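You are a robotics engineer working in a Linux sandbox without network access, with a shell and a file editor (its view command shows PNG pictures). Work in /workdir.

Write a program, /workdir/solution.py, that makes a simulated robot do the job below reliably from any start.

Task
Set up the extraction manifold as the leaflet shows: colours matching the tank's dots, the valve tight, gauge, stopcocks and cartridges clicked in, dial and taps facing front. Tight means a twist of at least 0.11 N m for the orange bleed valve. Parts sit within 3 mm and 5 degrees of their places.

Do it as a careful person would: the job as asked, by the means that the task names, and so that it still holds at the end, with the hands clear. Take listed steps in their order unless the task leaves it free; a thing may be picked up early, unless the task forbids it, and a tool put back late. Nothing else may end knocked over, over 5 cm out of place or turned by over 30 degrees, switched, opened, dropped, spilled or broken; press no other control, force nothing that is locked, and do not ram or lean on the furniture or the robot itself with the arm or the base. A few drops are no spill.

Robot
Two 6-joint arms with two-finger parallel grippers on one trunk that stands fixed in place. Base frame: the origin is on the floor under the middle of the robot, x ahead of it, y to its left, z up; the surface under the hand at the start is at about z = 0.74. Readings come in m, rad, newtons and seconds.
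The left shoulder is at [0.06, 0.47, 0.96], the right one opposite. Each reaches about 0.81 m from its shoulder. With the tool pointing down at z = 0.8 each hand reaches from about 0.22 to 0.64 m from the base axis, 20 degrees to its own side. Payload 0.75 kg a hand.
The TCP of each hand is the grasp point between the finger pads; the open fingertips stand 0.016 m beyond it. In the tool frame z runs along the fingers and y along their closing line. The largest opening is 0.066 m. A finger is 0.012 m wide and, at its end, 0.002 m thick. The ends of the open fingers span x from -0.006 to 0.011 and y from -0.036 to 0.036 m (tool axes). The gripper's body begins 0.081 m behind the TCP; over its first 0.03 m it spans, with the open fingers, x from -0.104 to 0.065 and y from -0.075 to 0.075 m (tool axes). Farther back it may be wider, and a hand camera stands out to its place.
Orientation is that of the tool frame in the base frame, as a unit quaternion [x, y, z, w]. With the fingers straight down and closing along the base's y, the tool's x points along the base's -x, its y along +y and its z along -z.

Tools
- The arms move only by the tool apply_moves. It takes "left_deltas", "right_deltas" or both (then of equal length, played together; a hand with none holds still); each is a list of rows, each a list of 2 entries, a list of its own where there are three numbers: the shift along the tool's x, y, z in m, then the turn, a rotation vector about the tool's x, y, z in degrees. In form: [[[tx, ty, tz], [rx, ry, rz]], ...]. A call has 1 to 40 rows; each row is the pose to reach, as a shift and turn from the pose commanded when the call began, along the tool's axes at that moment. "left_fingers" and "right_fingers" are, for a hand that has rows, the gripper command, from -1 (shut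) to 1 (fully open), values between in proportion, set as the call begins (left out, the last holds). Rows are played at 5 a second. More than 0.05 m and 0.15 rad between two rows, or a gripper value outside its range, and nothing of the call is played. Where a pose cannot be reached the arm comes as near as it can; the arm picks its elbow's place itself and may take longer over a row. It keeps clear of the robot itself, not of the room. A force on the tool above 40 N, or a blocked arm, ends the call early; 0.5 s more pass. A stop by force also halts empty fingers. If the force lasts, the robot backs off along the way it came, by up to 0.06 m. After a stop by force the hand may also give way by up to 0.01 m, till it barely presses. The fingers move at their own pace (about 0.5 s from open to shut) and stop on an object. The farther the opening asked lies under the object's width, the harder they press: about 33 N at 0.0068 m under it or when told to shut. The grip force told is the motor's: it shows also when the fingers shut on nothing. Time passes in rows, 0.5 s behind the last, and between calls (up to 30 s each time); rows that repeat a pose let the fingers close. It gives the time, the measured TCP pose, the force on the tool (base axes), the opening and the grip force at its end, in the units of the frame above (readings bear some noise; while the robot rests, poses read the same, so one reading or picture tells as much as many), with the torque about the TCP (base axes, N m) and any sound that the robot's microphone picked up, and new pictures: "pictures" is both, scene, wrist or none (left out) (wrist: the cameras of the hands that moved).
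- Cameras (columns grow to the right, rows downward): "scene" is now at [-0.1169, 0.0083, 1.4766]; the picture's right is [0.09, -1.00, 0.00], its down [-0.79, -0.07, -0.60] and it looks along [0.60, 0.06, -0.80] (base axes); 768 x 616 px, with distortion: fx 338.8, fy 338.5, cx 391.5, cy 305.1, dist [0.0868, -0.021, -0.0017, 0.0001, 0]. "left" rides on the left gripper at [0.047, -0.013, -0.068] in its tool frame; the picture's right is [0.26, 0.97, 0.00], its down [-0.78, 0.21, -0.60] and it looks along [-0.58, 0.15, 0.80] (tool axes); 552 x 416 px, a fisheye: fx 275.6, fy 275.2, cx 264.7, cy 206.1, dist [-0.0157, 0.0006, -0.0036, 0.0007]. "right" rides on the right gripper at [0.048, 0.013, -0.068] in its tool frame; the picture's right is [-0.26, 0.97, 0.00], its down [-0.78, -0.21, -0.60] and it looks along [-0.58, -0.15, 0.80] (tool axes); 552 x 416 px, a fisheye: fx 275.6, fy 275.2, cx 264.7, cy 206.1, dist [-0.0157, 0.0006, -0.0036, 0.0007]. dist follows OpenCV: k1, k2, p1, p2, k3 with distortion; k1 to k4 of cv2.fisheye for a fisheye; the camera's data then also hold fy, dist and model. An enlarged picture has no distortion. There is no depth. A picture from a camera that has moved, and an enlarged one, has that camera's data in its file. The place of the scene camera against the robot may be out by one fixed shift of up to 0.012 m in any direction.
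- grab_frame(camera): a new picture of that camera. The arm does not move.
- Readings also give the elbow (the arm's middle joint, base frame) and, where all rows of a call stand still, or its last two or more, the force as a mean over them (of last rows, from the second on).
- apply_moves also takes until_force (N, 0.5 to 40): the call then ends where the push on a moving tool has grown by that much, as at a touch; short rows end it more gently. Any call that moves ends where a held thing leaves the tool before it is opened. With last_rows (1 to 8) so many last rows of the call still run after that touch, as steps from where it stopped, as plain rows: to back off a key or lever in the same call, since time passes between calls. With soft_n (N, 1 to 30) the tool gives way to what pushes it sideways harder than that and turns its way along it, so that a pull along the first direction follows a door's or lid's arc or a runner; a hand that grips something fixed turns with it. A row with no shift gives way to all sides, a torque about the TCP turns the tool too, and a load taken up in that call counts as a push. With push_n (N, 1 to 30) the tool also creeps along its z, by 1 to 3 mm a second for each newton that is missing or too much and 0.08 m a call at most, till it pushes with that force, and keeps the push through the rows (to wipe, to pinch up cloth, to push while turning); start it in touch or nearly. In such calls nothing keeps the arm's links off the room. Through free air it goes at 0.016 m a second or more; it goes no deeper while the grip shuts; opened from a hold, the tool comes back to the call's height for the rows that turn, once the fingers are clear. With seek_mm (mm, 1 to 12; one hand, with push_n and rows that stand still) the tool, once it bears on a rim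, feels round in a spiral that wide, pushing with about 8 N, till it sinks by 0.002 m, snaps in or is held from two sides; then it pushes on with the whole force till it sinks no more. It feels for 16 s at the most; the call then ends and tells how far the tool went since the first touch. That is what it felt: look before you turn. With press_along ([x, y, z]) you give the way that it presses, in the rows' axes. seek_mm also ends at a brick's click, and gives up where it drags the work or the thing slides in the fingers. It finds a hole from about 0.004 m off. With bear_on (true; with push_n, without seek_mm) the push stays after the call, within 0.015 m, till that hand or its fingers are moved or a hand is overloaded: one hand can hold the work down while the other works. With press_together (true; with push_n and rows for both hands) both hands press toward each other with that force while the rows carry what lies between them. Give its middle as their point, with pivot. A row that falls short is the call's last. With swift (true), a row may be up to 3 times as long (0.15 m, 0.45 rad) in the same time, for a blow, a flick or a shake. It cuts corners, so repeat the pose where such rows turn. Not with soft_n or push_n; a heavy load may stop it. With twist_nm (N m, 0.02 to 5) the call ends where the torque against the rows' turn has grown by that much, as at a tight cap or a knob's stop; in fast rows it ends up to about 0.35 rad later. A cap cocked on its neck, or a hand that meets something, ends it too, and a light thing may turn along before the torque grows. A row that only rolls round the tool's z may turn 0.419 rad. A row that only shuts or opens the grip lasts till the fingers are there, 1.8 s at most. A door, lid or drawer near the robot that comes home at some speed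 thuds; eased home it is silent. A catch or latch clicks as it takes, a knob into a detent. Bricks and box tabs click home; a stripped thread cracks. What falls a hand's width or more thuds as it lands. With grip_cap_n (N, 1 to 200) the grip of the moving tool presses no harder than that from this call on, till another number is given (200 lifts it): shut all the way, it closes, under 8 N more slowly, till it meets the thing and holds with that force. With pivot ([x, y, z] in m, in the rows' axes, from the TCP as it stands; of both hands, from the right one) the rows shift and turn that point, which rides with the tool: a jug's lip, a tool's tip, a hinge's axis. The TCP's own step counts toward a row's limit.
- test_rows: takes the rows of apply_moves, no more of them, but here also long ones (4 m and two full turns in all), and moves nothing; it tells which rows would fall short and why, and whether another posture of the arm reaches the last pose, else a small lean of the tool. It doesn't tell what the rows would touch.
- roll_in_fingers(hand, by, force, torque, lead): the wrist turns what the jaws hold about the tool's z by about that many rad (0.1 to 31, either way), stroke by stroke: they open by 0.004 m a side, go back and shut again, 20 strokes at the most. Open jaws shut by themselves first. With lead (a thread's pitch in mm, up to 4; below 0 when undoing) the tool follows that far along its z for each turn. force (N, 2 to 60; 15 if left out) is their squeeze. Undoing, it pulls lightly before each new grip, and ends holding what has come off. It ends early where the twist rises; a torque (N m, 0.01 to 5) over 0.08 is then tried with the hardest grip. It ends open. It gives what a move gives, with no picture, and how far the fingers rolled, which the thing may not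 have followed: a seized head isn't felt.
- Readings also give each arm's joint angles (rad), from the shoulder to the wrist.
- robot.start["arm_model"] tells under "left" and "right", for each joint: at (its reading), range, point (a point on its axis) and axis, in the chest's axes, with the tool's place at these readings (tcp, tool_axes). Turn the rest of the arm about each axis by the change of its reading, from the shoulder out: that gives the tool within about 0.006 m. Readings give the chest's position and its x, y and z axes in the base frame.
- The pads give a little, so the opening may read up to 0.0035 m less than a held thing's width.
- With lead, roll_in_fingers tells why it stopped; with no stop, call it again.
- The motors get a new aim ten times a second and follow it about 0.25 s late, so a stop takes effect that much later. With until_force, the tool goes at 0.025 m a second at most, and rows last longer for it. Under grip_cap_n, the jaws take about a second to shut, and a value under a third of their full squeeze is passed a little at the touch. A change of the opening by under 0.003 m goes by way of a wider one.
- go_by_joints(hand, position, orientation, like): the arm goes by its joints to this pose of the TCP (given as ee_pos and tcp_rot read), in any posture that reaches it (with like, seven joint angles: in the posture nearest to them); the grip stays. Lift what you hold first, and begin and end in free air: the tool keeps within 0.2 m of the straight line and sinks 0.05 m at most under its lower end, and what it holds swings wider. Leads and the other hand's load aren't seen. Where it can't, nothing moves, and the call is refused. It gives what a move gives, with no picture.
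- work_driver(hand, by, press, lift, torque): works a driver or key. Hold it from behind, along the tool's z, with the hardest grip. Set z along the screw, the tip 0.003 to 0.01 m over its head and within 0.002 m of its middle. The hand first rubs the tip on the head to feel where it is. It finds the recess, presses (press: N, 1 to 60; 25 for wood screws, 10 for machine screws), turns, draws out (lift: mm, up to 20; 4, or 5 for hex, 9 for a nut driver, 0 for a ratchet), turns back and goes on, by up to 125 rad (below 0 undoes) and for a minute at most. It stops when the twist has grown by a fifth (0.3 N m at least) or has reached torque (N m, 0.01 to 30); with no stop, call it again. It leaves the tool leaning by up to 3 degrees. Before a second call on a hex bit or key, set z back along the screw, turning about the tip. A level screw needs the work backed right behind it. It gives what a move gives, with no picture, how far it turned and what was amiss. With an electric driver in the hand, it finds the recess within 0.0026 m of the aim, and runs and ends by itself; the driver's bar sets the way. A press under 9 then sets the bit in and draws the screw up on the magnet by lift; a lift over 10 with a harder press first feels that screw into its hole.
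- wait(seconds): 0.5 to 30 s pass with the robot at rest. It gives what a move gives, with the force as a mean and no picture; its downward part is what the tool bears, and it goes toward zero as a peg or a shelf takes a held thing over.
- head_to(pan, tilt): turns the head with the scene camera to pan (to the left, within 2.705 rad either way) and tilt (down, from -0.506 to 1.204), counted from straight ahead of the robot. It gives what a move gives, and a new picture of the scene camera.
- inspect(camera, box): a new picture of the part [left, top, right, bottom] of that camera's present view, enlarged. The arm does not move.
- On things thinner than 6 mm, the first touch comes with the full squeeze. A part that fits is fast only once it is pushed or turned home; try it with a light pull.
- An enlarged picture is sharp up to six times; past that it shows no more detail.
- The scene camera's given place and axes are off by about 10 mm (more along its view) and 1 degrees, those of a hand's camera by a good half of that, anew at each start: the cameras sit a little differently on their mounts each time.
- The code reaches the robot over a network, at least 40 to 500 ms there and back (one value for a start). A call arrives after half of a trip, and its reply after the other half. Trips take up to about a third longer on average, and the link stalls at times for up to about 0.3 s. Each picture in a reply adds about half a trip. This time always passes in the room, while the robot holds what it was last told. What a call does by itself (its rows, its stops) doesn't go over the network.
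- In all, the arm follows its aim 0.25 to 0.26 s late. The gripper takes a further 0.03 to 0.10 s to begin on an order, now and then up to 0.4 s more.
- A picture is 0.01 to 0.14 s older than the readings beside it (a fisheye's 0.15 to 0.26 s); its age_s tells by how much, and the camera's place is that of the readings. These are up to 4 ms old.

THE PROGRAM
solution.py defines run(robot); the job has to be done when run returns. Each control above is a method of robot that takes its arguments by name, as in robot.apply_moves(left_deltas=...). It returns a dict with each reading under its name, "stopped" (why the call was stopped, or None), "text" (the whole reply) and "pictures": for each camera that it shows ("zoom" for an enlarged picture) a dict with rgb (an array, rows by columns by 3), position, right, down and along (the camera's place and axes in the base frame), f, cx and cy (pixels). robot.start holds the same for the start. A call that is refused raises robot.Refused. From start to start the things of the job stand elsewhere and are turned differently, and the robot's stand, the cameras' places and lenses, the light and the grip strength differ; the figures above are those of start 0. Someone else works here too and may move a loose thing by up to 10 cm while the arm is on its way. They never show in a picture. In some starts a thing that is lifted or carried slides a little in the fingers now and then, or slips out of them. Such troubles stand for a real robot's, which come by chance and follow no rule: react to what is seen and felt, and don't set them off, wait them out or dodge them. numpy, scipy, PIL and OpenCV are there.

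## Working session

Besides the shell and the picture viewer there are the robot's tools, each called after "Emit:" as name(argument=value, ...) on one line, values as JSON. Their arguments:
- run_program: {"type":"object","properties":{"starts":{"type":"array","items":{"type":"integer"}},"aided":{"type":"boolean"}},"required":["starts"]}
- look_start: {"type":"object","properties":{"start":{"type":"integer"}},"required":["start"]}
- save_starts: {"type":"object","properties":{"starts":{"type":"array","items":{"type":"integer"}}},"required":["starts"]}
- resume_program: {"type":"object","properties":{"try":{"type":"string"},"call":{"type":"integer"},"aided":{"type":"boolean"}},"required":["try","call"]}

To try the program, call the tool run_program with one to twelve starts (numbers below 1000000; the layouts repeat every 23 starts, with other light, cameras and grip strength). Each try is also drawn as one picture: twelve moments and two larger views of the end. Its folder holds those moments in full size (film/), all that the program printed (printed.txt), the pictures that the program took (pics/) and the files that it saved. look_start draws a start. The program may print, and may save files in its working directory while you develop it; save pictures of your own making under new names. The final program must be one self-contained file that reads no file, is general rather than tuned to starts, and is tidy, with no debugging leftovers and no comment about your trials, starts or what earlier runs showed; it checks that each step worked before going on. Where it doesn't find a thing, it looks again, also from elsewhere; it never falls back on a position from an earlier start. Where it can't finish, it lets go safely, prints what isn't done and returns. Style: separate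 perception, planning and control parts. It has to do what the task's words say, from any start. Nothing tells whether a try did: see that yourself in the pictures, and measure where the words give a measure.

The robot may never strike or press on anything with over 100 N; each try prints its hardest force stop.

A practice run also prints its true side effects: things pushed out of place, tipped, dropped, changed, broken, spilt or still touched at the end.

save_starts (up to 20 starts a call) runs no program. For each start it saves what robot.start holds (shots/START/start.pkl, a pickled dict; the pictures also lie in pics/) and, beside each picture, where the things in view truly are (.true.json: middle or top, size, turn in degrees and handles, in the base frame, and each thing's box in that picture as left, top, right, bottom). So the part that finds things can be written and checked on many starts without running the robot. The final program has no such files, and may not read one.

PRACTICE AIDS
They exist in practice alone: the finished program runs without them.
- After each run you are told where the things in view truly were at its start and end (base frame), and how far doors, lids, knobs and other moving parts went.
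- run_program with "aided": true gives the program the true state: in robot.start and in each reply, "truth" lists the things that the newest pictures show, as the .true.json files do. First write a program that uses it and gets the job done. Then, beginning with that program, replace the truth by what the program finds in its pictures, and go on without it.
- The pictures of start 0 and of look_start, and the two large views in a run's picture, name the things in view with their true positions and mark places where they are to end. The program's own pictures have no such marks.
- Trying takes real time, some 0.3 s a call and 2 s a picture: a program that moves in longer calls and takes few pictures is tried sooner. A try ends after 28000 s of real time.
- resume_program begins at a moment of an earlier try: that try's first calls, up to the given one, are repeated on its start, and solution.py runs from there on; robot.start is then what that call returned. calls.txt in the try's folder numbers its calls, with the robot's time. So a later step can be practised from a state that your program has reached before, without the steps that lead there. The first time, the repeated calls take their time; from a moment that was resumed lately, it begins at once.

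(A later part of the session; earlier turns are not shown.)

```bash
cd /workdir; cat dev/src/c_things.py dev/src/h_hand.py
```

```text
# The things of the job. Each stands on the origin of its frame, with its front toward -x.

TABLE_TOP = 0.74
BOARD = 10 * MM
SEATS = {RED: 82, YELLOW: 41, GREEN: -41, BLUE: -82}
PORT_Y, PORT_TOP = 158, 52.2
TANK_FLOOR, RIM = 14, 112
RACK_FLOOR, RACK_TOP = 3, 40
LID_SKIRT, LID_PLATE, LID_PORT = 6.5, 16.5, 23.7
STOPCOCK_TOP = 30.8
TUBE_ROW, CARTRIDGE_ROW, FITTING_ROW, STOPCOCK_ROW = 89.5, 29.8, -29.8, -89.5
COLUMNS = (81, 27, -27, -81)


def tank_shape():
    s = Shape()
    s.box((-55.6, 55.6), (-181.7, 181.7), (0, 7.1), WHITE, TOP_EDGES)
    s.box((-44, 44), (-109, 109), (7, TANK_FLOOR), UNKNOWN, NO_EDGES)
    for k in (-1, 1):
        s.box((-18.7, 18.7), (k * 115, k * 178.6), (7, 39.6), WHITE, TOP_EDGES)
        s.post(0, k * PORT_Y, (39.6, PORT_TOP), 8.3, BRASS, 4.6)
        s.box((k * 44.1, k * 49.8), (-114.8, 114.8), (RIM - 0.1, RIM), MINT, TOP_EDGES)
        s.box((-49.8, 49.8), (k * 109.2, k * 114.8), (RIM - 0.1, RIM), MINT, TOP_EDGES)
        s.box((k * 44, k * 50), (-115, 115), (7, RIM), GLASS)
        s.box((-50, 50), (k * 109, k * 115), (7, RIM), GLASS)
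    s.rod((18, -PORT_Y, 22), (42, -PORT_Y, 22), 4, BRASS, traced=NO_EDGES)
    for colour, y in SEATS.items():
        s.rod((-50.3, y, 96), (-50.5, y, 96), 8.99, colour, traced=TOP_EDGES)
    return s.done()


def tray_shape():
    s = Shape()
    s.box((-122.2, 116.4), (-114.7, 114.7), (-6.7, 0), GREY)
    for y in COLUMNS:
        s.post(TUBE_ROW, y, (0, 27.6), 13, GREY, 8.7, TOP_EDGES)
        s.post(CARTRIDGE_ROW, y, (0, 27.5), 13, GREY, 8.6, NO_EDGES)
        s.post(STOPCOCK_ROW, y, (0, 7), 7, GREY, 3.4, NO_EDGES)
    for y in (-54, 54):
        s.post(FITTING_ROW, y, (0, 11), 8.5, GREY, 4.6, NO_EDGES)
    return s.done()


def mat_shape():
    s = Shape()
    s.box((-117, 117), (-123, 123), (-6.7, 0), GREY)
    return s.done()


def slab_shape(x, y, z, paint):
    s = Shape()
    s.box(x, y, z, paint, NO_EDGES)
    return s.done()


def rack_shape(_):
    s = Shape()
    s.box((-41, 41), (-105.9, 105.9), (0, RACK_FLOOR), WHITE, TOP_EDGES)
    s.box((-22, 22), (-106, 106), (RACK_TOP - 3, RACK_TOP), WHITE, TOP_EDGES)
    for k in (-1, 1):
        s.box((-20, 20), (k * 100, k * 103), (RACK_FLOOR, RACK_TOP - 3), UNKNOWN, NO_EDGES)
    for y in SEATS.values():
        s.post(0, y, (RACK_TOP, RACK_TOP + 0.05), 8.8, HOLE, traced=TOP_EDGES)
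        s.post(0, y, (RACK_FLOOR, 11), 11.5, UNKNOWN, traced=NO_EDGES)
    s.post(0, 0, (RACK_FLOOR, RACK_TOP - 3), 4, UNKNOWN, traced=NO_EDGES)
    s.post(0, 0, (RACK_TOP, 87.5), 7.8, BLACK)
    return s.done()


def lid_shape(_):
    s = Shape()
    s.box((-43, 43), (-108, 108), (0, LID_SKIRT), UNKNOWN, NO_EDGES)
    s.box((-52, 52), (-117.5, 117.5), (LID_SKIRT, LID_PLATE), WHITE, TOP_EDGES)
    for colour, y in SEATS.items():
        s.post(0, y, (LID_PLATE, LID_PLATE + 0.2), 13.45, colour, traced=TOP_EDGES)
        s.post(0, y, (LID_PLATE, LID_PORT), 6.1, WHITE, 3.1)
    s.post(0, 0, (LID_PLATE, 25.8), 7.8, BLACK)
    s.post(0, 0, (25.8, 43.9), 10.8, BLACK)
    return s.done()


def tube_shape(colour):
    s = Shape()
    s.post(0, 0, (0, 75), 7.95, GLASS)
    s.post(0, 0, (52.5, 71.3), 8.02, colour, 8)
    return s.done()


def stopcock_shape(colour):
    s = Shape()
    s.post(0, 0, (0, 6.8), 2.5, colour)
    s.post(0, 0, (6.8, STOPCOCK_TOP), 5.9, colour, 3.3)
    s.rod((-8.2, 0, 14.8), (6.7, 0, 14.8), 3.8, WHITE)
    s.box((-14.9, -8.2), (-1.3, 1.3), (9.0, 20.6), WHITE)
    return s.done()


def cartridge_shape(colour):
    s = Shape()
    s.post(0, 0, (0, 9), 2.5, WHITE)
    s.post(0, 0, (9, 46.5), 7.7, WHITE)
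    s.post(0, 0, (46.5, 70.8), 7.7, UNKNOWN, traced=NO_EDGES)
    s.post(0, 0, (46.5, 66.2), 7.8, colour)
    s.post(0, 0, (70.8, 72), 10.45, colour, 6.5)
    return s.done()


def gauge_shape(_):
    s = Shape()
    s.post(0, 0, (0, 11), 4, BRASS)
    s.post(0, 0, (11, 19), 6.5, BRASS)
    for back, front, *rest in ((8.9, -8.8, 20.85, GLOSSY), (-8.8, -10.4, 20.85, GLOSSY, 19, NO_EDGES),
                               (9, -8.85, 20.8, BLACK, 0, NO_EDGES), (-10.4, -10.5, 20.85, BLACK, 19, TOP_EDGES),
                               (-8.8, -8.9, 19, WHITE, 0, TOP_EDGES)):
        s.rod((back, 0, 39.5), (front, 0, 39.5), *rest)
    return s.done()


def valve_shape(_):
    s = Shape()
    s.post(0, 0, (0, 4.7), 4, GLASS)
    s.post(0, 0, (0.5, 2.6), 2, BRASS, traced=NO_EDGES)
    s.post(0, 0, (2.6, 4.7), 3.3, BRASS, traced=NO_EDGES)
    s.post(0, 0, (4.7, 12.5), 3.8, BRASS)
    s.post(0, 0, (12.5, 16.3), 7.8, BRASS)
    s.post(0, 0, (16.3, 17.3), 11.8, ORANGE)
    s.post(0, 0, (17.3, 28.2), 12.85, ORANGE)
    s.post(0, 0, (28.2, 30.4), 11.5, ORANGE, traced=NO_EDGES)
    s.post(0, 0, (30.4, 30.45), 11.5, LIT_ORANGE, traced=TOP_EDGES)
    return s.done()


# The hand, in the tool's frame. A finger's frame lies at its side of the opening.

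FINGERTIP = np.array([3.5, 0, 16]) * MM
WIDEST = 66 * MM
PAD_GIVE = 1.2 * MM


def finger_shape(side):
    sections = [(16, (-1.5, 8.5), (-0.1, 1.4)), (-25, (-17, 16.4), (4.2, 19.8)), (-40, (-23.5, 21), (5.7, 25.5)),
                (-48, (-28, 30), (6.5, 28)), (-72, (-28, 30), (7, 28))]
    s = Shape()
    for k, (front, back) in enumerate(zip(sections, sections[1:])):
        s.block([(xs[i], side * ys[j], z) for i in (0, 1) for j in (0, 1) for z, xs, ys in (back, front)],
                ROBOT, NO_EDGES if k else ALL_EDGES)
    return s.done()


def palm_shape(side):
    s = Shape()
    s.box((-24, 26), (-77, 77), (-99, -72), ROBOT, NO_EDGES)
    s.box((-40, 18), (-45, 45), (-135, -85), ROBOT, NO_EDGES)
    s.box((-114, -40), (-23, 23), (-136, -95), ROBOT, NO_EDGES)
    s.box((26, 66), (side * 1, -side * 27), (-92, -68), GLASS)
    s.rod((0, 0, -135), (0, 0, -225), 40, ROBOT, traced=NO_EDGES)
    return s.done()


def limb_shape(length):
    s = Shape()
    s.post(0, 0, (-30, length), 45, ROBOT, traced=NO_EDGES)
    return s.done()


class Kind:
    """A kind of loose part: how it can be held, how it can lie, and how it goes to its seat.

    A hold is a height, the width there, the headings that it allows (None: any) and a cost. A rest is a tilt and a
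    spin, in degrees. The part enters its seat by its depth, and is clear of all around the seat at its rise. Where the
    hand has no room to take it all the way down, it may slide down by itself by one of its drops.
    """

    HEADINGS = np.arange(0, 360, 15)
    DEPTH, SHALLOW = 5 * MM, 3 * MM

    def __init__(self, name, shape, paint, holds, rests, yaws, depth, rise, drops=(0,)):
        self.name, self.shape, self.paint, self.yaws = name, shape, paint, np.array(yaws) * DEG
        self.round = len(yaws) == len(self.HEADINGS)
        self.rests = [rot_y(tilt * DEG) @ rot_z(spin * DEG) for tilt, spin in rests]
        self.depth, self.rise, self.drops = depth * MM, rise * MM, np.array(drops) * MM
        self.bulky = len(rests) == 1
        self.clicks = name in ('gauge', 'stopcock', 'cartridge')
        self.mistakes = np.array({'gauge': [180], 'stopcock': range(30, 331, 15)}.get(name, [])) * DEG
        self.wobble = {'gauge': 3, 'stopcock': 7, 'cartridge': 14}.get(name, 0)
        self.elbow = {'lid': (1.25, 0.95), 'rack': (1.1, 0.7)}.get(name, (0.95, 0.45))
        self.lean_to_see = (32 if name == 'valve' else 14) * DEG
        leans = np.r_[-20:21:10, 25:56:5] if self.bulky else np.r_[-130:-59:15, -50:51:10, 60:136:15]
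        skin, finger = shape(RED).skin(1.5 * MM if not self.bulky else 6 * MM), finger_shape(1)
        found = []
        for height, width, headings, cost in holds:
            for lean in leans * DEG:
                fits = None
                for heading in np.array(self.HEADINGS if headings is None else headings) * DEG:
                    R = leaning(heading, lean)
                    grasp = pose(EZ * height * MM - R @ (FINGERTIP - EZ * (self.DEPTH if abs(lean) < 1 else self.SHALLOW)), R)
                    if fits is None or not self.round:
                        fits = self.fits(apply(inv(grasp), skin), width * MM, finger)
                    if fits:
                        found.append((grasp, width * MM, cost))
        self.grasps, self.widths, self.costs = (np.array(column) for column in zip(*found))

    @staticmethod
    def fits(points, width, finger):
        """Whether the fingers can shut to the width on a part's points, and pass by those that jut out."""
        points[:, 1] = np.abs(points[:, 1]) - width / 2
        jutting = points[points[:, 1] > 3.2 * MM]
        passed = np.vstack([jutting - EY * way * MM for way in range(0, 8, 2)])
        return all(not len(some) or finger.distance(some).min() > room
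                   for some, room in ((points[points[:, 1] > 0], -0.3 * MM), (passed, 1.2 * MM)))


def make_kinds():
    any_yaw, astride, upright = Kind.HEADINGS, (0, 15, 165, 180, 195, 345), (0, 0)
    kinds = [
        Kind('valve', valve_shape, ORANGE, [(24, 25.6, None, 0), (21, 25.6, None, 2)],
             [upright, (63, 0), (90, 0), (180, 0)], any_yaw, 11, 25),
        Kind('gauge', gauge_shape, GLOSSY, [(39, 42, (0, 180), 0), (44, 20.7, (90, 270), 0.3)],
             [upright, (90, 0), (90, 180), (63, 90), (63, 270)], [0], 11, 25),
        Kind('rack', rack_shape, WHITE, [(76, 15.4, None, 0), (81, 15.4, None, 0.3)], [upright], [0, 180],
             RIM - TANK_FLOOR, 110, (0, 4)),
        Kind('tube', tube_shape, None, [(68, 16, None, 0), (55, 16, None, 0.3), (38, 16, None, 0.6)],
             [upright, (90, 0)], any_yaw, RACK_TOP - RACK_FLOOR, 105, (0, 7, 14, 21, 27)),
        Kind('lid', lid_shape, WHITE, [(36, 21.6, None, 0)], [upright], [0], LID_SKIRT, 25),
        Kind('stopcock', stopcock_shape, None,
             [(25, 12, None, 0), (27.5, 12, None, 0.4), (29, 12, None, 1), (20, 12, astride, 0.3), (16, 12, astride, 0.3)],
             [upright, (90, 108), (90, 252), (90, 54), (90, 306), (90, 0)], [0], 6.4, 22),
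        Kind('cartridge', cartridge_shape, None,
             [(42, 15.4, None, 0), (58, 15.7, None, 0.2), (26, 15.4, None, 0.1), (18, 15.4, None, 0.5), (12, 15.4, None, 1)],
             [upright, (88, 0), (180, 0)], any_yaw, 7, 22)]
    return {kind.name: kind for kind in kinds}


# ======================================================================================
# Control
# ======================================================================================


class Mishap(Exception):
    """A step did not work."""


class Link:
    """Passes calls to the robot, and each reply to a listener. Its shots are the pictures that are still up to date."""

    def __init__(self, robot):
        self.robot, self.listener, self.moved, self.shots = robot, None, False, []

    def call(self, name, **arguments):
        try:
            reply = getattr(self.robot, name)(**arguments)
        except self.robot.Refused as refusal:
            raise Mishap(f'the robot refused: {refusal}') from None
        self.listener(reply)
        self.moved = name not in ('wait', 'inspect')
        self.shots = self.shots if name == 'inspect' else []
        return reply

    def picture(self, camera, box):
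        """A picture is older than the readings, so the robot rests before it is taken."""
        if self.moved:
            self.call('wait', seconds=0.5)
        picture = self.call('inspect', camera=camera, box=box)['pictures']['zoom']
        self.shots.append((camera, max(box[2] - box[0], box[3] - box[1]), picture))
        return picture


class Hand:
    """Moves one arm.

    A joint follows its command only once that leads it by enough to overcome weight and friction. The lead is learnt,
    and a pose is met exactly by a last stroke in which every joint turns.
    """

    ROW_SHIFT, ROW_TURN = 0.04, 0.13
    LEAST = np.array([6, 8, 9, 11, 12, 10]) * 1e-3
    SCATTER = spread(0.25, 0.13)
    UNSURE = np.diag(np.tile([1.0, 3.5, 2.5, 1.5, 2.0, 1.0], 2) * 1e-3) ** 2

    def __init__(self, link, arm):
        self.link, self.arm, self.side, self.chain = link, arm, arm.side, arm.chain
        self.command, self.exact = arm.angles.copy(), False
        self.learnt, self.doubt = np.zeros(12), self.UNSURE.copy()
        self.habit = np.ones(6)

    def lead(self, q, way):
        """By how much the commands must lead joints that arrive at these angles turning this way (-1, 0 or 1 each)."""
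        points, _, tool = self.chain.links(q)
        lever = math.hypot(*(0.3 * points[2] + 0.5 * points[3] + 0.2 * tool[:3, 3] - points[1])[:2])
        weight = 1e-3 * np.array([0, -3 - 45 * lever, -7, 0, -1, 0]) + self.learnt[:6]
        friction = 1e-3 * np.array([2.6, 3 + 40 * lever, 8, 3.5, 4, 3]) + self.learnt[6:]
        return weight + way * friction

    def way_to(self, q):
        return np.sign(q - self.arm.angles) * (np.abs(q - self.arm.angles) > self.LEAST / 4)

    def stroke(self, q, free=True):
        """A short move to these joint readings. The lead is learnt from it if it is through free air."""
        before, way = self.arm.angles, self.way_to(q)
        command = q + self.lead(q, way)
        T = self.chain.forward(command)
        reply = self.link.call('go_by_joints', hand=self.side, position=T[:3, 3].tolist(),
                               orientation=Rotation.from_matrix(T[:3, :3]).as_quat().tolist(),
                               like=np.insert(command, 2, 0.0).tolist())
        self.command, self.exact = command, True
        self.heed(reply)
        self.link.call('wait', seconds=0.5)
        turned = way * (self.arm.angles - before) > self.LEAST / 2
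        if free and turned.any() and np.abs(q - self.arm.angles).max() < 0.04:
            slope = np.hstack([np.eye(6), np.diag(way)])[turned]
            back = np.linalg.inv(self.chain.jacobian(q))[turned]
            noise = back @ self.SCATTER @ back.T
            gain = self.doubt @ slope.T @ np.linalg.inv(slope @ self.doubt @ slope.T + noise)
            self.learnt += gain @ (q - self.arm.angles)[turned]
            self.doubt += 0.002 * self.UNSURE - gain @ slope @ self.doubt

    def run_up(self, goal, start):
        """The start, moved so that every joint turns well on the way to the goal, but the tool strays as little as can be."""
        need = goal - start
        ways = np.array(list(itertools.product(*[[np.sign(n)] if abs(n) > least else [-1, 1] for n, least in zip(need, self.LEAST)])))
        turns = ways * np.maximum(ways * need, 1.5 * self.LEAST)
        stray = np.linalg.norm((turns - need) @ self.chain.jacobian(goal)[:3].T, axis=1)
        best = np.argmin(stray + 0.7 * MM * (ways != self.habit).sum(1))
        self.habit = ways[best]
        return goal - turns[best]

    def angles_for(self, T):
        q = self.arm.angles_for(T)
        if np.min(self.chain.room(q)) < 0.005:
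            raise Mishap('it is out of reach')
        return q

    def arrive(self, T, back):
        """Bring the tool exactly to a pose nearby, by a run-up that begins so far back."""
        goal = self.angles_for(T)
        self.stroke(self.run_up(goal, self.angles_for(shifted(T, back))))
        self.stroke(goal)

    def play(self, commands, **options):
        """One call through these joint commands."""
        origin = self.chain.forward(self.command)
        steps = [step_between(origin, self.chain.forward(q)) for q in commands]
        rows = [[step[:3].tolist(), (step[3:] / DEG).tolist()] for step in steps]
        reply = self.link.call('apply_moves', **{f'{self.side}_deltas': rows}, **options)
        self.command = commands[-1].copy()
        self.heed(reply, 'push_n' in options)
        return reply

    def heed(self, reply, pressing=False):
        """After a stop the robot holds where it is. Only a pressing hand is meant to be stopped."""
        if reply['stopped'] or pressing:
            self.command, self.exact = self.arm.angles.copy(), False
            if not pressing:
                raise Mishap(reply['stopped'])

    def rows_through(self, aims, pace=1.0):
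        """Joint commands, one for each row, that go through the aims."""
        commands = [self.command]
        for aim in aims:
            count = 1
            while True:
                rows = np.linspace(commands[-1], aim, count + 1)
                poses = [self.chain.forward(row) for row in rows]
                size = max(max(norm(s[:3]) / self.ROW_SHIFT, norm(s[3:]) / self.ROW_TURN)
                           for s in map(step_between, poses, poses[1:])) / pace
                if size <= 1:
                    break
                count = max(count + 1, math.ceil(count * size))
            commands += list(rows[1:])
        return commands[1:]

    def follow(self, path, pace=1.0, rest=0, **options):
        """Take the joint readings through the path."""
        if not self.exact:
            self.stroke(self.arm.angles)
        aims, q = [], self.arm.angles
        for goal in path:
            way = np.sign(goal - q) * (np.abs(goal - q) > self.LEAST / 4)
            if not aims and np.abs(q + self.lead(q, way) - self.command).max() > 0.015:
                aims.append(q + self.lead(q, 0.7 * way))
            aims.append(goal + self.lead(goal, way))
            q = goal
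        travel = min(1.0, norm(q - self.arm.angles) / 1.5)
        self.doubt = (1 - travel) * self.doubt + travel * self.UNSURE / 2
        commands = self.rows_through(aims, pace)
        commands += commands[-1:] * rest
        for k in range(0, len(commands), 30):
            reply = self.play(commands[k:k + 30], **options)
        return reply

    def line(self, T, spacing=12 * MM):
        """Joint angles along the straight way from the tool's pose to this one."""
        here = self.arm.tool.world
        step = step_between(here, T)
        count = max(1, math.ceil(max(norm(step[:3]) / spacing, norm(step[3:]) / 0.1)))
        return self.angles_for(np.array([nudged(here, step * k / count) for k in range(1, count + 1)]))

    def shift(self, way, **options):
        """Move the tool in a straight line, as far of the way as it reaches."""
        for share in (1, 0.7, 0.4, 0.2):
            T = shifted(self.arm.tool.world, share * way)
            if self.chain.room(self.arm.angles_for(T)) > 0.01:
                return self.follow(self.line(T), **options)
        return None

    def press(self, force, **options):
        """Let the robot creep straight down until it presses with the force."""
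        along = -self.arm.tool.world[2, :3]
        return self.play([self.command] * 3, push_n=force, press_along=along.tolist(), **options)

    def fingers(self, opening):
        return {f'{self.side}_fingers': float(np.clip(2 * opening / WIDEST - 1, -1, 1))}

    def grip(self, opening, **options):
        """Move the fingers, with the arm at ease so that it neither pushes nor springs."""
        command = self.arm.angles + self.lead(self.arm.angles, 0) if self.exact else self.command
        return self.play([command] * 3, **self.fingers(opening), **options)
```

```bash
cd /workdir; cat dev/src/g_plan.py; cat dev/t_rack.py; cat dev/build; cat dev/x4.py
```

```text
# ======================================================================================
# Planning
# ======================================================================================


class Obstacles:
    """Things as they stand at one moment."""

    NEAR = 20 * MM

    def __init__(self, things):
        self.things = []
        for thing in things:
            corners = apply(thing.world, thing.shape.hull)
            self.things.append((thing.shape, inv(thing.world), corners.min(0) - self.NEAR, corners.max(0) + self.NEAR))

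    def gaps(self, points):
        """How far each point is from the nearest thing, counted up to NEAR."""
        flat = points.reshape(-1, 3)
        gaps, least, most = np.full(len(flat), self.NEAR), flat.min(0), flat.max(0)
        for shape, back, low, high in self.things:
            if (least < high).all() and (most > low).all():
                near = np.flatnonzero(((flat > low) & (flat < high)).all(1))
                if len(near):
                    gaps[near] = np.minimum(gaps[near], shape.distance(apply(back, flat[near])))
        return gaps.reshape(points.shape[:-1])


class Probes:
    """Points all over a hand, and how much room each should have."""

    def __init__(self, arm):
        fingers = []
        for finger in arm.fingers:
            fine, coarse = finger.shape.skin(4 * MM), finger.shape.skin(12 * MM)
            fingers.append(np.vstack([fine[fine[:, 2] > -22 * MM], coarse[coarse[:, 2] <= -22 * MM]]))
        palm = arm.tool.shape.skin(18 * MM)
        self.shut = np.vstack(fingers + [palm])
        self.sides = np.repeat([-1, 1, 0], [len(points) for points in fingers + [palm]])
        self.margins = np.minimum(0.5 * MM + 0.055 * (FINGERTIP[2] - self.shut[:, 2]), 9 * MM)
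        self.corners = np.vstack([self.shut[self.shut[:, 2] > 15 * MM][::4], arm.tool.shape.hull])

    def at(self, opening):
        return self.shut + np.outer(self.sides, EY * opening / 2)


@dataclasses.dataclass
class Access:
    """How wide the fingers open at a part, and where the hand comes from or goes to."""
    opening: float
    back: np.ndarray
    cost: float


@dataclasses.dataclass
class Spot:
    """Where a part may be put, at what cost: into a carrier or (None) on the table. It is let go its drop above."""
    place: np.ndarray
    cost: float
    carrier: Thing = None
    drop: float = 0.0
    final: bool = False


@dataclasses.dataclass
class Leg:
    """One hand takes a part to its seat, or sets it down on the way there. Last is the hand that is to seat it."""
    side: str
    grasp: np.ndarray
    width: float
    taking: Access
    spot: Spot
    last: str


class Planner:
    """Finds grasps, places to change the grasp or the hand, and ways there."""

    BACK, LIFT, GRAZE = 35 * MM, 40 * MM, 3.5 * MM
    ROOM = 0.05
    DETOUR, ASKEW = 2.5, 5.0

    def __init__(self, world):
        self.world = world
        self.probes = {side: Probes(arm) for side, arm in world.arms.items()}

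    def lowest(self, side, tools):
        """The height of the hand's lowest point at each tool pose."""
        return (tools[:, 2, :3] @ self.probes[side].corners.T).min(1) + tools[:, 2, 3]

    def effort(self, side, part, tools, rises):
        """The cost of each tool pose for an arm, by its posture there and above; infinite where it is out of reach.

        A stretched arm takes its own friction for a great force and stops, the sooner the more it carries.
        """
        arm = self.world.arms[side]
        above = tools.copy()
        above[:, 2, 3] += rises
        q, raised = arm.angles_for(tools), arm.angles_for(above)
        room = np.minimum(arm.chain.room(q), arm.chain.room(raised))
        stretch = ramp(np.minimum(q[:, 2], raised[:, 2]), *part.kind.elbow)
        lean = np.arccos(np.clip(-tools[:, 2, 2], -1, 1))
        cost = 0.7 * lean ** 2 + 1.5 * ramp(room, 0.35, 0) ** 2 + 4 * stretch ** 2 + 0.25 * q[:, 3] ** 2 + 0.04 * q[:, 5] ** 2
        return np.where((room > self.ROOM) & (stretch < 1) & (self.lowest(side, tools) > TABLE_TOP), cost, np.inf)

    def access(self, side, tool, width, obstacles, own, graze=0.0):
        """The best way for open fingers to come to a tool pose or leave it, or None. Own is the part between them.

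        At a high cost they may lack as much of their room as graze says.
        """
        arm, probes, best = self.world.arms[side], self.probes[side], None
        ways = [-tool[:3, 2], unit(EZ - tool[:3, 2]), EZ]
        shut = (obstacles.gaps(apply(tool, probes.at(width))) - probes.margins).min()
        for gap, narrow in ((7 * MM, 0), (4 * MM, 0.25), (2.5 * MM, 0.6)):
            if shut <= -graze or (best and best.cost <= narrow):
                break
            points = apply(tool, probes.at(width + 2 * gap))
            there = min(shut, (obstacles.gaps(points) - probes.margins).min())
            for k, way in enumerate(ways if there > -graze else []):
                if arm.chain.room(arm.angles_for(shifted(tool, way * self.BACK))) < self.ROOM:
                    continue
                swept = points + np.linspace(0.15, 1, 5)[:, None, None] * way * self.BACK
                spare = min(there, (obstacles.gaps(swept) - probes.margins).min())
                cost = narrow + 0.05 * k + float(ramp(spare, 4 * MM, 0)) ** 2 + 3 * max(-spare / MM, 0)
                if spare > -graze and (not best or cost < best.cost) and own.gaps(swept).min() > 1.5 * MM:
                    best = Access(width + 2 * gap, way * self.BACK, cost)
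                    if spare == there:
                        break
        return best

    def leaving(self, side, part, tool, place, width):
        """The best way for the hand to leave a part at a place, or None."""
        own = Obstacles([Frame(place, shape=part.shape)])
        return self.access(side, tool, width, Obstacles(self.world.things(part)), own, self.GRAZE)

    def gap(self, side, tool):
        """How near a hand would be to anything at a tool pose."""
        return Obstacles(self.world.things()).gaps(apply(tool, self.probes[side].at(self.world.arms[side].width))).min()

    def stations(self, part, attitudes, count=1):
        """Spots on the free table where the part can be set down."""
        world = self.world
        obstacles = Obstacles([t for t in world.things(part) if t is not world.table])
        spots = np.array([(x, y, TABLE_TOP) for x in np.arange(0.26, 0.52, 0.03) for y in np.arange(-0.2, 0.21, 0.04)])
        spots = spots[(world.inland(spots) > 55 * MM) & (spots[:, 0] < world.tank.world[0, 3] - 0.1)]
        found = []
        if part.bulky:
            if world.mat.found:
                spots = np.vstack([spots, world.mat.world[:3, 3]])
            skin = part.shape.skin(15 * MM)
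            skin = skin[skin[:, 2] < 20 * MM] + EZ * 9 * MM
            for yaw in Kind.HEADINGS * DEG:
                points = spots[:, None] + skin @ rot_z(yaw).T
                free = (obstacles.gaps(points).min(1) > 8 * MM) & (world.inland(points).min(1) > -10 * MM)
                found += [Spot(pose(spot, rot_z(yaw)), self.DETOUR) for spot in spots[free]]
            return found
        ring = np.array([(r * math.cos(a), r * math.sin(a), 5 * MM) for r in (0, 0.02, 0.045) for a in np.arange(8) * math.pi / 4])
        chosen = []
        for spot in sorted(spots, key=lambda p: math.hypot(p[0] - 0.38, p[1])):
            if len(chosen) < count and obstacles.gaps(spot + ring).min() > 15 * MM and all(norm(spot - p) > 0.07 for p in chosen):
                chosen.append(spot)
        for spot, attitude, yaw in itertools.product(chosen, attitudes, Kind.HEADINGS * DEG):
            R = rot_z(yaw) @ attitude
            place = spot - (R @ part.shape.middle) * [1, 1, 0] - EZ * (part.shape.hull @ R[2]).min()
            found.append(Spot(pose(place, R), self.DETOUR + (0.5 if R[2, 2] < 0.9 else part.kind.wobble)))
        return found

    def sockets(self, part):
        """A stopcock hardly stands on the table, but it can wait loosely in the free port of another colour."""
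        if part.kind.name != 'stopcock':
            return []
        obstacles, carrier = Obstacles(self.world.things(part)), self.world.carrier(part)[0]
        ports = [self.world.seat(other) for other in self.world.of_kind('stopcock') if other is not part]
        return [Spot(port @ pose(rotation=rot_z(yaw)), self.DETOUR, carrier)
                for port in ports if obstacles.gaps(apply(port, [EZ * 20 * MM])) > 10 * MM for yaw in Kind.HEADINGS * DEG]

    def leg(self, part):
        """The first leg of the cheapest way of the part to its seat, or None. At a cost, a dial or a tap may get there askew."""
        kind, seat, carrier = part.kind, self.world.seat(part), self.world.carrier(part)[0]
        seats = [Spot(seat @ pose(rotation=rot_z(yaw)), 0, carrier, drop, True) for drop in kind.drops for yaw in kind.yaws]
        askew = [Spot(seat @ pose(rotation=rot_z(yaw)), self.ASKEW + abs(wrap(yaw)), carrier, 0, True)
                 for yaw in Kind.HEADINGS[1:] * DEG if len(kind.mistakes)]
        best, rests = self._search(part, seats), [R for R in kind.rests if R[2, 2] > -0.9]
        if part.world[2, 2] < -0.9:
            rests[1:] = [R @ rot_z(spin) for R in rests[1:] for spin in Kind.HEADINGS[::4] * DEG]
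        for attitudes, count, fair in ((rests[:1], 1, self.DETOUR + 1.5), (rests, 1, 2 * self.DETOUR + 1.5), (rests, 3, np.inf)):
            if best is None or best[0] > fair:
                best = self._search(part, seats + askew + self.sockets(part) + self.stations(part, attitudes, count)) or best

    def twist(self, part):
        """A leg that turns a part in its seat toward the front, as far as goes well with one grasp; or None."""
        world, found = self.world, []
        turn = -world.misfit(part)[3]
        for bite in np.unique(np.minimum(np.array([15, 30, 45, 65]) * DEG, abs(turn))):
            place = part.world @ pose(rotation=rot_z(np.sign(turn) * bite))
            cost, leg = self._search(part, [Spot(place, 0, world.carrier(part)[0], 0, True)]) or (0, None)
            if leg and np.ptp(world.arms[leg.side].angles_for(np.array([part.world, place]) @ leg.grasp), axis=0).max() < 1.4:
                found.append((cost - 4 * bite, leg))
        return min(found, key=lambda each: each[0], default=(0, None))[1]

    def _search(self, part, spots):
        """Spots and grasps form a graph. Room for the hand is only checked where the cheapest way needs it."""
        world, kind, sides, holder = self.world, part.kind, list(self.world.arms), self.world.holder(part)
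        grasps, widths, prices = kind.grasps, kind.widths, kind.costs
        if holder:
            grasps, widths, prices = np.r_[grasps, [inv(part.local)]], np.r_[widths, world.arms[holder].width + PAD_GIVE], np.r_[prices, 0]
        legs, spots = 1 if all(spot.final for spot in spots) else 4, [Spot(part.world, np.inf)] + spots
        places = np.array([shifted(spot.place, EZ * spot.drop) for spot in spots])
        goal, inside = np.array([(spot.final, spot.carrier is not None) for spot in spots]).T
        drops, toll = np.array([(spot.drop, spot.cost) for spot in spots]).T
        toll += drops / (10 * MM) + (drops / (20 * MM)) ** 2
        tools = (places[:, None] @ grasps).reshape(-1, 4, 4)
        keys = np.round(tools[:, :3].reshape(-1, 12) @ np.sqrt(np.arange(2, 14)), 7)
        _, first, index = np.unique(keys, return_index=True, return_inverse=True)
        rises = np.where(inside, kind.rise - drops, self.LIFT)[first // len(grasps)]
        tools = tools[first]
        costs = np.concatenate([self.effort(side, part, tools, rises) + self.dislike(part, side, tools) for side in sides])
        index = np.hstack([index.reshape(len(places), -1) + k * len(first) for k in range(len(sides))])
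        blind = 3 * np.maximum(kind.lean_to_see - np.arctan2(-grasps[:, 2, 0], -grasps[:, 2, 2]), 0)
        extra = np.tile(prices / 2 + np.outer(inside, blind), len(sides))
        obstacles, checked = Obstacles(world.things(part)), {}
        if holder:
            column = (sides.index(holder) + 1) * len(grasps) - 1
            extra[0], extra[0, column], costs[index[0, column]], checked[index[0, column]] = np.inf, 0, 0, None
        useful = np.isfinite(costs[index]).sum(0) > 1
        columns, index, extra = np.flatnonzero(useful), index[:, useful], extra[:, useful]
        while useful.any():
            table = costs[index] + extra
            left, steps = np.where(goal, 0, np.inf), []
            for _ in range(legs):
                onward = table + (left + toll)[:, None]
                steps.append(onward.argmin(0))
                total = table + onward.min(0)
                steps.append(total.argmin(1))
                left = np.where(goal, 0, total.min(1))
            if not np.isfinite(left[0]):
                return None
            way, place = [], 0
            while not goal[place]:
                column = steps.pop()[place]
                way += [(place, column), (steps[-1][column], column)]
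                place = steps.pop()[column]
            new = [(place, column) for place, column in way if index[place, column] not in checked]
            for place, column in new:
                side, g = divmod(columns[column], len(grasps))
                own = Obstacles([Frame(places[place], shape=part.shape)])
                graze = self.GRAZE * (place == 0 and part.world[2, 2] < 0.9)
                access = self.access(sides[side], places[place] @ grasps[g], widths[g], obstacles, own, graze)
                checked[index[place, column]] = access
                costs[index[place, column]] += access.cost if access else np.inf
            if not new:
                target, column = way[1]
                side, g = divmod(columns[column], len(grasps))
                last = sides[columns[way[-1][1]] // len(grasps)]
                return left[0], Leg(sides[side], grasps[g], widths[g], checked[index[0, column]], spots[target], last)
        return None

    @staticmethod
    def dislike(part, side, tools):
        """The cost of tool poses like those at which something went wrong with this part."""
        cost = np.zeros(len(tools))
        for T in (T for hand, T in part.shunned if hand == side):
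            cost += 1.5 * np.exp(-(((tools - T) / [0.7, 0.7, 0.7, 0.02]) ** 2).sum((1, 2)))
        return cost

    def order(self, parts):
        """Parts of one kind, those first whose seats are farthest for the hand that fills them.

        Yet sooner come the stopcocks that may need a free port on their way, and those that a jolt would topple.
        """
        def urgency(part):
            leg = part.found and self.leg(part)
            if not leg:
                return 0
            stretch = norm(self.world.seat(part)[:3, 3] - self.world.arms[leg.last].chain.shoulder)
            loose = part.world[2, 2] > 0.9 and not self.world.in_holder(part.world)
            return stretch + (part.kind.name == 'stopcock') * ((leg.spot.cost > 0) + 2 * loose)
< truncated lines 281-293 >
...one

    def swing(self, part, opening):
        """The best arc of tool poses, about the origin of a seated knob, for turning it clockwise; and the hand."""
        seat, obstacles, best = self.world.seat(part)[:3, 3], Obstacles(self.world.things(part)), (0, None, None)
        headings = np.arange(180, -180, -5) * DEG
        for (side, arm), lean in itertools.product(self.world.arms.items(), np.arange(0, 51, 10) * DEG):
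            arc = np.array([pose(EZ * 25 * MM - R @ [1.5 * MM, 0, 11 * MM], R) for R in (leaning(h, lean) for h in headings)])
            tools, probes = pose(seat) @ arc, self.probes[side]
            q = arm.angles_for(tools)
            free = arm.chain.room(q) > 0.1
            for k in np.flatnonzero(free):
                free[k] = (obstacles.gaps(apply(tools[k], probes.at(opening))) - probes.margins).min() > 3 * MM
            first = 0
            for k in range(len(arc)):
                if not free[k] or not free[k - 1] or np.abs(q[k] - q[k - 1]).max() > 0.25:
                    first = k
                first = max(first, k - 24)
                worth = (k - first) * (1 - 0.75 * lean) * (1 - 0.6 * ramp(q[first:k + 1, 2].min(), 0.9, 0.55))
                if worth > best[0]:
                    best = worth, side, arc[first:k + 1]
        return best[1:]

    def way(self, side, goal):
        """Joint angles that lead to the goal over all that is between: the arm is raised at both ends as needed."""
        arm, probes, load = self.world.arms[side], self.probes[side], self.world.load(side)
        other = next(a for a in self.world.arms.values() if a is not arm)
        obstacles = Obstacles(self.world.things(load) + other.body)
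        points, margins = probes.at(arm.width)[::2], probes.margins[::2]
        if load:
            skin = apply(load.local, load.shape.skin((14 if load.bulky else 7) * MM))
            points, margins = np.vstack([points, skin]), np.r_[margins, np.full(len(skin), 2 * MM)]
        ends = [(obstacles.gaps(apply(arm.pose_at(q), points)) - margins).min() for q in (arm.angles, goal)]
        raised, best = np.array([0, -1, 0, 0, 0, 0]), None
        for up, down in sorted(itertools.product((0, 0.08, 0.17, 0.28, 0.42), repeat=2), key=sum):
            path = [arm.angles + up * raised] * (up > 0) + [goal + down * raised] * (down > 0) + [goal]
            if (arm.chain.room(np.array(path)) < 0).any():
                continue
            poses = []
            for a, b in zip([arm.angles] + path, path):
                count = math.ceil(norm((b - a) * [0.6, 0.6, 0.4, 0.25, 0.25, 0.12]) / 0.015) + 1
                poses += [arm.pose_at(q) for q in np.linspace(a, b, count + 1)[1:]]
            poses = np.array(poses)
            spare = (obstacles.gaps(points @ poses[:, :3, :3].transpose(0, 2, 1) + poses[:, None, :3, 3]) - margins).min(1)
            wanted = np.full(len(poses), 9 * MM)
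            for end, T in zip(ends, (arm.tool.world, poses[-1])):
                wanted = np.minimum(wanted, end - 2 * MM + 0.08 * np.linalg.norm(poses[:, :3, 3] - T[:3, 3], axis=1))
            short = (wanted - spare).max()
            if short <= 0:
                return path
            if best is None or short < best[0]:
                best = short, path, spare.min()
        return best[1] if best and best[2] > min(0, *ends) - 2 * MM else None
import sys,glob,pickle,numpy as np,os
for run in sys.argv[1:]:
  for d in sorted(glob.glob('/workdir/runs/'+run)):
    out=[];last=None
    for f in sorted(glob.glob(d+'/view*.pkl')):
        v=pickle.load(open(f,'rb')); t=v['things']
        if 'rack' in t and 'tank' in t:
            o=(np.linalg.inv(t['tank'])@t['rack'])[:3,3]*1000
            if abs(o[2]-14)<4 and np.hypot(*o[:2])<10 and (last is None or np.abs(o-last).max()>.4): out.append('v%s %s %.1f,%.1f'%(f[-7:-4],str(v['targets'][0])[:6],*o[:2])); last=o
    print(os.path.basename(d),' | '.join(out))
#!/bin/bash
# builds the single file; "dev/build stub" installs the logging stub instead
cd /workdir
if [ "$1" = stub ]; then printf "import sys; sys.path.insert(0,'/workdir/dev')\nfrom x4 import *\ndef run(robot):\n    D.views=True; go(robot)\n" > solution.py; exit; fi
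cat $(ls dev/src/*.py | LC_ALL=C sort) > ${1:-solution.py}
python3 -m py_compile ${1:-solution.py} && wc -l ${1:-solution.py}; awk 'length>130{n++} length>m{m=length} END{print n" lines over 130, longest "m}' ${1:-solution.py}
"""Development harness: logging, overlays, state dumps."""
exec(open('/workdir/dev/lib.py').read())
import re,traceback
def log(*a):
    with open('log.txt','a') as f: print(*a,file=f)
class D: n=0; truth=None; shots=0; reply=None; job=None; t=0; fits=[]; views=False; t0=time.time(); known={}
def wrap_(cls,name):
    def deco(f):
        old=getattr(cls,name); setattr(cls,name,lambda *a,**k:f(old,*a,**k)); return f
    return deco
@wrap_(Link,'call')
def _(old,s,name,**kw):
    try: r=old(s,name,**kw)
    finally: D.n+=1
    D.reply=r; D.t=r.get('t',D.t)
    for h in SIDES:
        if h+'_ft_force' in r and norm(r[h+'_ft_force'])>33 and name!='inspect': log('   FORCE call',D.n,h,'%.0f'%norm(r[h+'_ft_force']),'elbow %.2f'%r[h+'_joint angles'][3])
    if r.get('truth'): D.truth=r['truth']; track(r['truth'])
    extra=[l for l in r['text'].split('\n') if re.search('heard|went since|stopped|short|amiss|rolled',l)]
    if extra: log('   call',D.n,name,extra)
    return r
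def part_of(w,name):
    ws=name.split(); col={v:k for k,v in COLOURS.items()}.get(ws[0]); return w.parts.get((ws[-1],col))
def track(truth):
    for t in truth:
        p=part_of(D.job.world,t['name']) if D.job else None; o=D.known.get(t['name'])
        if o and p is not D.part and (norm(np.subtract(t['centre'],o['centre']))>4*MM or abs(t['tilt']-o['tilt'])>8) and not (p and p.seated and o.get('own')): log('   TRUTH call',D.n,t['name'],'moved',o['centre'],'->',t['centre'],'tilt',o['tilt'],t['tilt'])
        D.known[t['name']]=dict(t,own=p is D.part)
D.part=None
def true_of(part):
    for t in D.truth or []:
        if part_of(D.job.world,t['name']) is part: return t
def err(part):
    t=true_of(part)
    if not t: return ''
    s='err %s tilt %s/%.0f'%(((part.middle()-t['centre'])/MM).round(1),t['tilt'],angle_between(part.world[:3,2],EZ)/DEG)
    if not part.kind.round and t['tilt']<20: s+=' yaw %.0f/%.1f'%(wrap((t['yaw']+90)*DEG)/DEG,math.atan2(part.world[1,0],part.world[0,0])/DEG)
    return s
@wrap_(Fit,'__init__')
def _(old,s,*a): old(s,*a); s.kept=False; D.fits.append(s)
@wrap_(Fit,'keep')
def _(old,s): old(s); s.kept=True
def sup(f,t,v):
    m=[e.matched[e.owner==e.targets.index(t)] for e in f.edges if e.view is v and t in e.targets]; m=np.concatenate(m) if m else np.zeros(0)
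    return '%.0f/%d'%(100*m.sum()/max(len(m),1),len(m))
def save(s,f,name):
    for v,tg in f.sightings:
        cv2.imwrite('v%03d_%s.jpg'%(D.shots,name.replace(' ','_')),draw(v,tg,s.scenery(),f),[1,85])
        if D.views: pickle.dump(dict(truth=D.truth,scene=v.camera is s.camera,image=(v.image*255).round().clip(0,255).astype(np.uint8),f=v.f,centre=v.centre,cam=v.camera.world,things={t.name:t.world for t in s.things()},targets=[getattr(t,'name',None) for t in tg],body={h:[b.world for b in a.body] for h,a in s.arms.items()}),open('view%03d.pkl'%D.shots,'wb'))
        D.shots+=1
@wrap_(World,'study')
def _(old,s,targets,cameras,*a,**k):
    D.fits=[]; t0=time.process_time(); before=targets[0].local.copy(); ok=old(s,targets,cameras,*a,**k)
    f=next((f for f in D.fits[::-1] if f.kept),D.fits[0]); n=D.shots; save(s,f,targets[0].name); show=list(targets)+list(k.get('besides',[]))[:1]
    log('  v%d'%n,'ok' if ok else 'FAIL','%d/%d'%(D.fits.index(f)+1,len(D.fits)),'+'.join(c[0] for c in cameras),*[t.name.split()[-1]+' '+','.join(sup(f,t,v) for v,_ in f.sightings) for t in show],*['f%.0f'%(100*np.mean([f.support(t)[0] for t in s.arms[c].fingers])) for c in cameras if c!='scene'],'s%.1f'%f.surprise(),d6(step_between(before,targets[0].local)).round(1),err(targets[0]) if isinstance(targets[0],Part) else '',*(['alt']+['%.2f'%g.support(targets[0])[0] for g in D.fits] if len(D.fits)>1 else []))
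    D.fits=[]; return ok
@wrap_(World,'turn_to_match')
def _(old,s,part,fit):
    b=part.world; n=len(D.fits); old(s,part,fit)
    if len(D.fits)>n: log('  TURNED',part.name,d6(step_between(b,part.world))[5],'%.2f -> %.2f'%(fit.support(part)[0],D.fits[-1].support(part)[0]))
@wrap_(World,'study_fingers')
def _(old,s,side):
    D.fits=[]; a=s.arms[side]; b=a.camera.local.copy(); old(s,side); f=D.fits[0]; save(s,f,'fingers')
    log('  v%d fingers'%(D.shots-1),side,*['%.2f/%d'%f.support(t) for t in a.fingers],'s%.1f'%f.surprise(),d6(step_between(b,a.camera.local)).round(1))
@wrap_(Finder,'pin')
def _(old,s,thing,view,pixel):
    D.fits=[]; ok=old(s,thing,view,pixel); w=s.world
    if D.fits and (view.camera is not w.camera or D.part or not ok):
        f=D.fits[-1]; save(w,f,'pin_'+thing.name); log('  v%d pin'%(D.shots-1),thing.name,ok,*['%.2f'%g.support(thing)[0] for g in D.fits],thing.middle().round(3),err(thing) if isinstance(thing,Part) else '')
    D.fits=[]; return ok
@wrap_(Finder,'survey')
def _(old,s):
    old(s); w=s.world; log('SURVEY call',D.n,'tank',w.tank.world[:3,3].round(3),'lost',[t.name for t in [w.tank,w.tray,w.mat,*w.parts.values()] if not t.found],'lying',[p.name for p in w.parts.values() if p.found and p.world[2,2]<.9])
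def plan_log(old,s,part):
    t0=time.process_time(); l=old(s,part)
    if D.part is not part: return l
    if l is None: log('PLAN',part.name,'none'); return l
    R=l.grasp[:3,:3]; tl=lambda T:'%.0f@%.0f'%(angle_between(T[:3,2],-EZ)/DEG,math.atan2(T[1,1],T[0,1])/DEG-90)
    log('PLAN call',D.n,part.name,l.side,'final'+(' ASKEW' if l.spot.cost else '') if l.spot.final else 'to %s tilt %.0f'%(l.spot.place[:2,3].round(2),angle_between(l.spot.place[:3,2],EZ)/DEG)+(' SOCKET' if l.spot.carrier else ''),'h %.0f'%(apply(l.grasp,FINGERTIP-EZ*Kind.DEPTH)[2]/MM),'lean %.0f'%(math.atan2(-R[2,0],-R[2,2])/DEG),'pick',tl(part.world@l.grasp),'put',tl(l.spot.place@l.grasp),'gap %.1f'%((l.taking.opening-l.width)/2/MM) if l.taking else 'held','drop %.0f'%(l.spot.drop/MM) if l.spot.drop else '','%.1fs'%(time.process_time()-t0))
    return l
wrap_(Planner,'leg')(plan_log); wrap_(Planner,'twist')(plan_log)
_lower=Fitter.lower
def lower(hand,tool_at,*a):
    n=D.n; h=_lower(hand,tool_at,*a); log('  lower %.1f calls %d'%(h/MM,D.n-n),'off',((hand.arm.tool.world-tool_at(0))[:2,3]/MM).round(1)); return h
Fitter.lower=staticmethod(lower)
@wrap_(Fitter,'bring')
def _(old,s,part,leg):
    n=D.n; f=old(s,part,leg); a=s.hands[leg.side].arm
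    log('  hover call',D.n,d6(step_between(f(0)@part.local,part.world)).round(1),'inhand',d6(step_between(inv(leg.grasp),part.local)).round(1),'w %.1f'%(a.width/MM),'calls',D.n-n); return f
@wrap_(Fitter,'press_home')
def _(old,s,part,leg):
    log('PRESS_HOME call',D.n,part.name,'fast',part.fast,'misfit',(np.array(s.world.misfit(part))/[MM,MM,DEG,DEG]).round(1)); old(s,part,leg)
    log('  home',err(part))
_click=Fitter.click
def click(hand,part,tool_at,*a):
    n=D.n
    try: _click(hand,part,tool_at,*a)
    finally: log('  click calls %d'%(D.n-n),'off',((hand.arm.tool.world-tool_at(0))[:3,3]/MM).round(1))
Fitter.click=staticmethod(click)
@wrap_(Fitter,'tighten')
def _(old,s,v):
    tw=[]; f=Hand.follow
    def follow(h,path,*a,**k):
        r=f(h,path,*a,**k)
        if k.get('rest')==3: z=h.arm.tool.world[:3,2]; tw.append('%.0f'%(100*r[h.side+'_wrist_torque']@z/z[2] if 0 else 100*(r[h.side+'_wrist_torque']@z)/z[2])); D.arc=(h.side,len(path),angle_between(z,-EZ)/DEG)
        return r
    Hand.follow=follow; D.arc=None
    try: old(s,v)
    finally: Hand.follow=f; log('  tighten call',D.n,D.arc,' '.join(tw),(true_of(v) or {}).get('centre'))
@wrap_(World,'accept')
def _(old,s,part):
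    m=s.misfit(part); old(s,part); t=true_of(part); log('SEATED call',D.n,'t %.0f'%D.t,'real %.0f'%(time.time()-D.t0),part.name,'misfit %.1f %.1f %.1f %.1f'%(m[0]/MM,m[1]/MM,m[2]/DEG,m[3]/DEG),*([t['centre'],t['yaw'],t['tilt']] if t else []))
@wrap_(Job,'install')
def _(old,s,part):
    dump(s,part.name.replace(' ','_')+'.pkl'); D.part=part; old(s,part); D.part=None
D.mishaps=0; D.most=9; D.limit=4200
@wrap_(Job,'step')
def _(old,s,part):
    if D.mishaps>=D.most or time.time()-D.t0>D.limit: raise SystemError('dev abort')
    try: return old(s,part)
    except Mishap as m: D.mishaps+=1; log('MISHAP call',D.n,part.name,m,'|',' < '.join(f.name for f in traceback.extract_tb(m.__traceback__)[::-1] if f.name not in ('_','<lambda>'))[:80]); raise
@wrap_(Job,'recover')
def _(old,s,*a):
    try: return old(s,*a)
    except Mishap as m: D.mishaps+=1; log('MISHAP in recover',D.n,m,'|',' < '.join(f.name for f in traceback.extract_tb(m.__traceback__)[::-1] if f.name not in ('_','<lambda>'))[:80]); raise
def dump(job,name):
    link=job.scout.link; robot=link.robot; link.robot=None
    try: pickle.dump((job,D.n),open(name,'wb'))
    finally: link.robot=robot
    with open('dumps.txt','a') as f: print(name,D.n,file=f)
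def load(robot,name):
    job,D.n=pickle.load(open(name,'rb')); job.scout.link.robot=robot; D.job=job; D.truth=robot.start.get('truth')
    w=job.world; kinds=make_kinds(); w.tank.shape,w.tray.shape,w.mat.shape=tank_shape(),tray_shape(),mat_shape()
    for (k,c),p in w.parts.items(): p.kind=kinds[k]; p.shape=p.kind.shape(c)
    job.scout.prepare=lambda:None
    return job
def say(tag,h):
    r=D.reply; log(tag,'F',r.get(h+'_ft_force'),'w',r.get(h+'_gripper_width'),'g',r.get(h+'_grasp_force'),'tq',r.get(h+'_wrist_torque'))
def go(robot,name=None):
    j=D.job=load(robot,name) if name else Job(robot)
    if name: del j.scout.prepare; Scout.prepare=lambda s:None
    try: j.run()
    except Exception: log(traceback.format_exc())
    log('FINAL',truths('stopcock','cartridge'))
    log('END call',D.n,'t %.0f'%D.t,'real %.0f'%(time.time()-D.t0),'cpu %.0f'%time.process_time(),'undone',[p.name for p in j.world.parts.values() if not p.seated])
def auto(robot,*runs):
    """Resume with the dump whose arms stand as the robot's do."""
    import glob
    for r in runs:
        for f in glob.glob('/workdir/runs/%s/dumps.txt'%r):
            d=f[:-9]; times={l.split()[0]:float(l.split()[1]) for l in open(d+'calls.txt') if l[:1].isdigit()}
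            for l in open(f):
                name,n=l.split()
                if abs(times.get(n,-99)-robot.start['t'])<6:
                    j,_=pickle.load(open(d+name,'rb'))
                    if all(norm(a.angles-np.array(robot.start[h+'_joint angles'])[Chain.USED])<0.02 for h,a in j.world.arms.items()):
                        log('RESUME',d,name,n); return go(robot,d+name)
    log('no dump for',robot.start['t'])
def truths(*words):
    return ' | '.join('%s z%.0f y%.0f t%.0f'%(t['name'].replace('extraction ','')[:10],t['centre'][2]*1000,t['yaw'],t['tilt']) for t in D.truth or [] if any(w in t['name'] for w in words) and t['centre'][2]>0.85)
```

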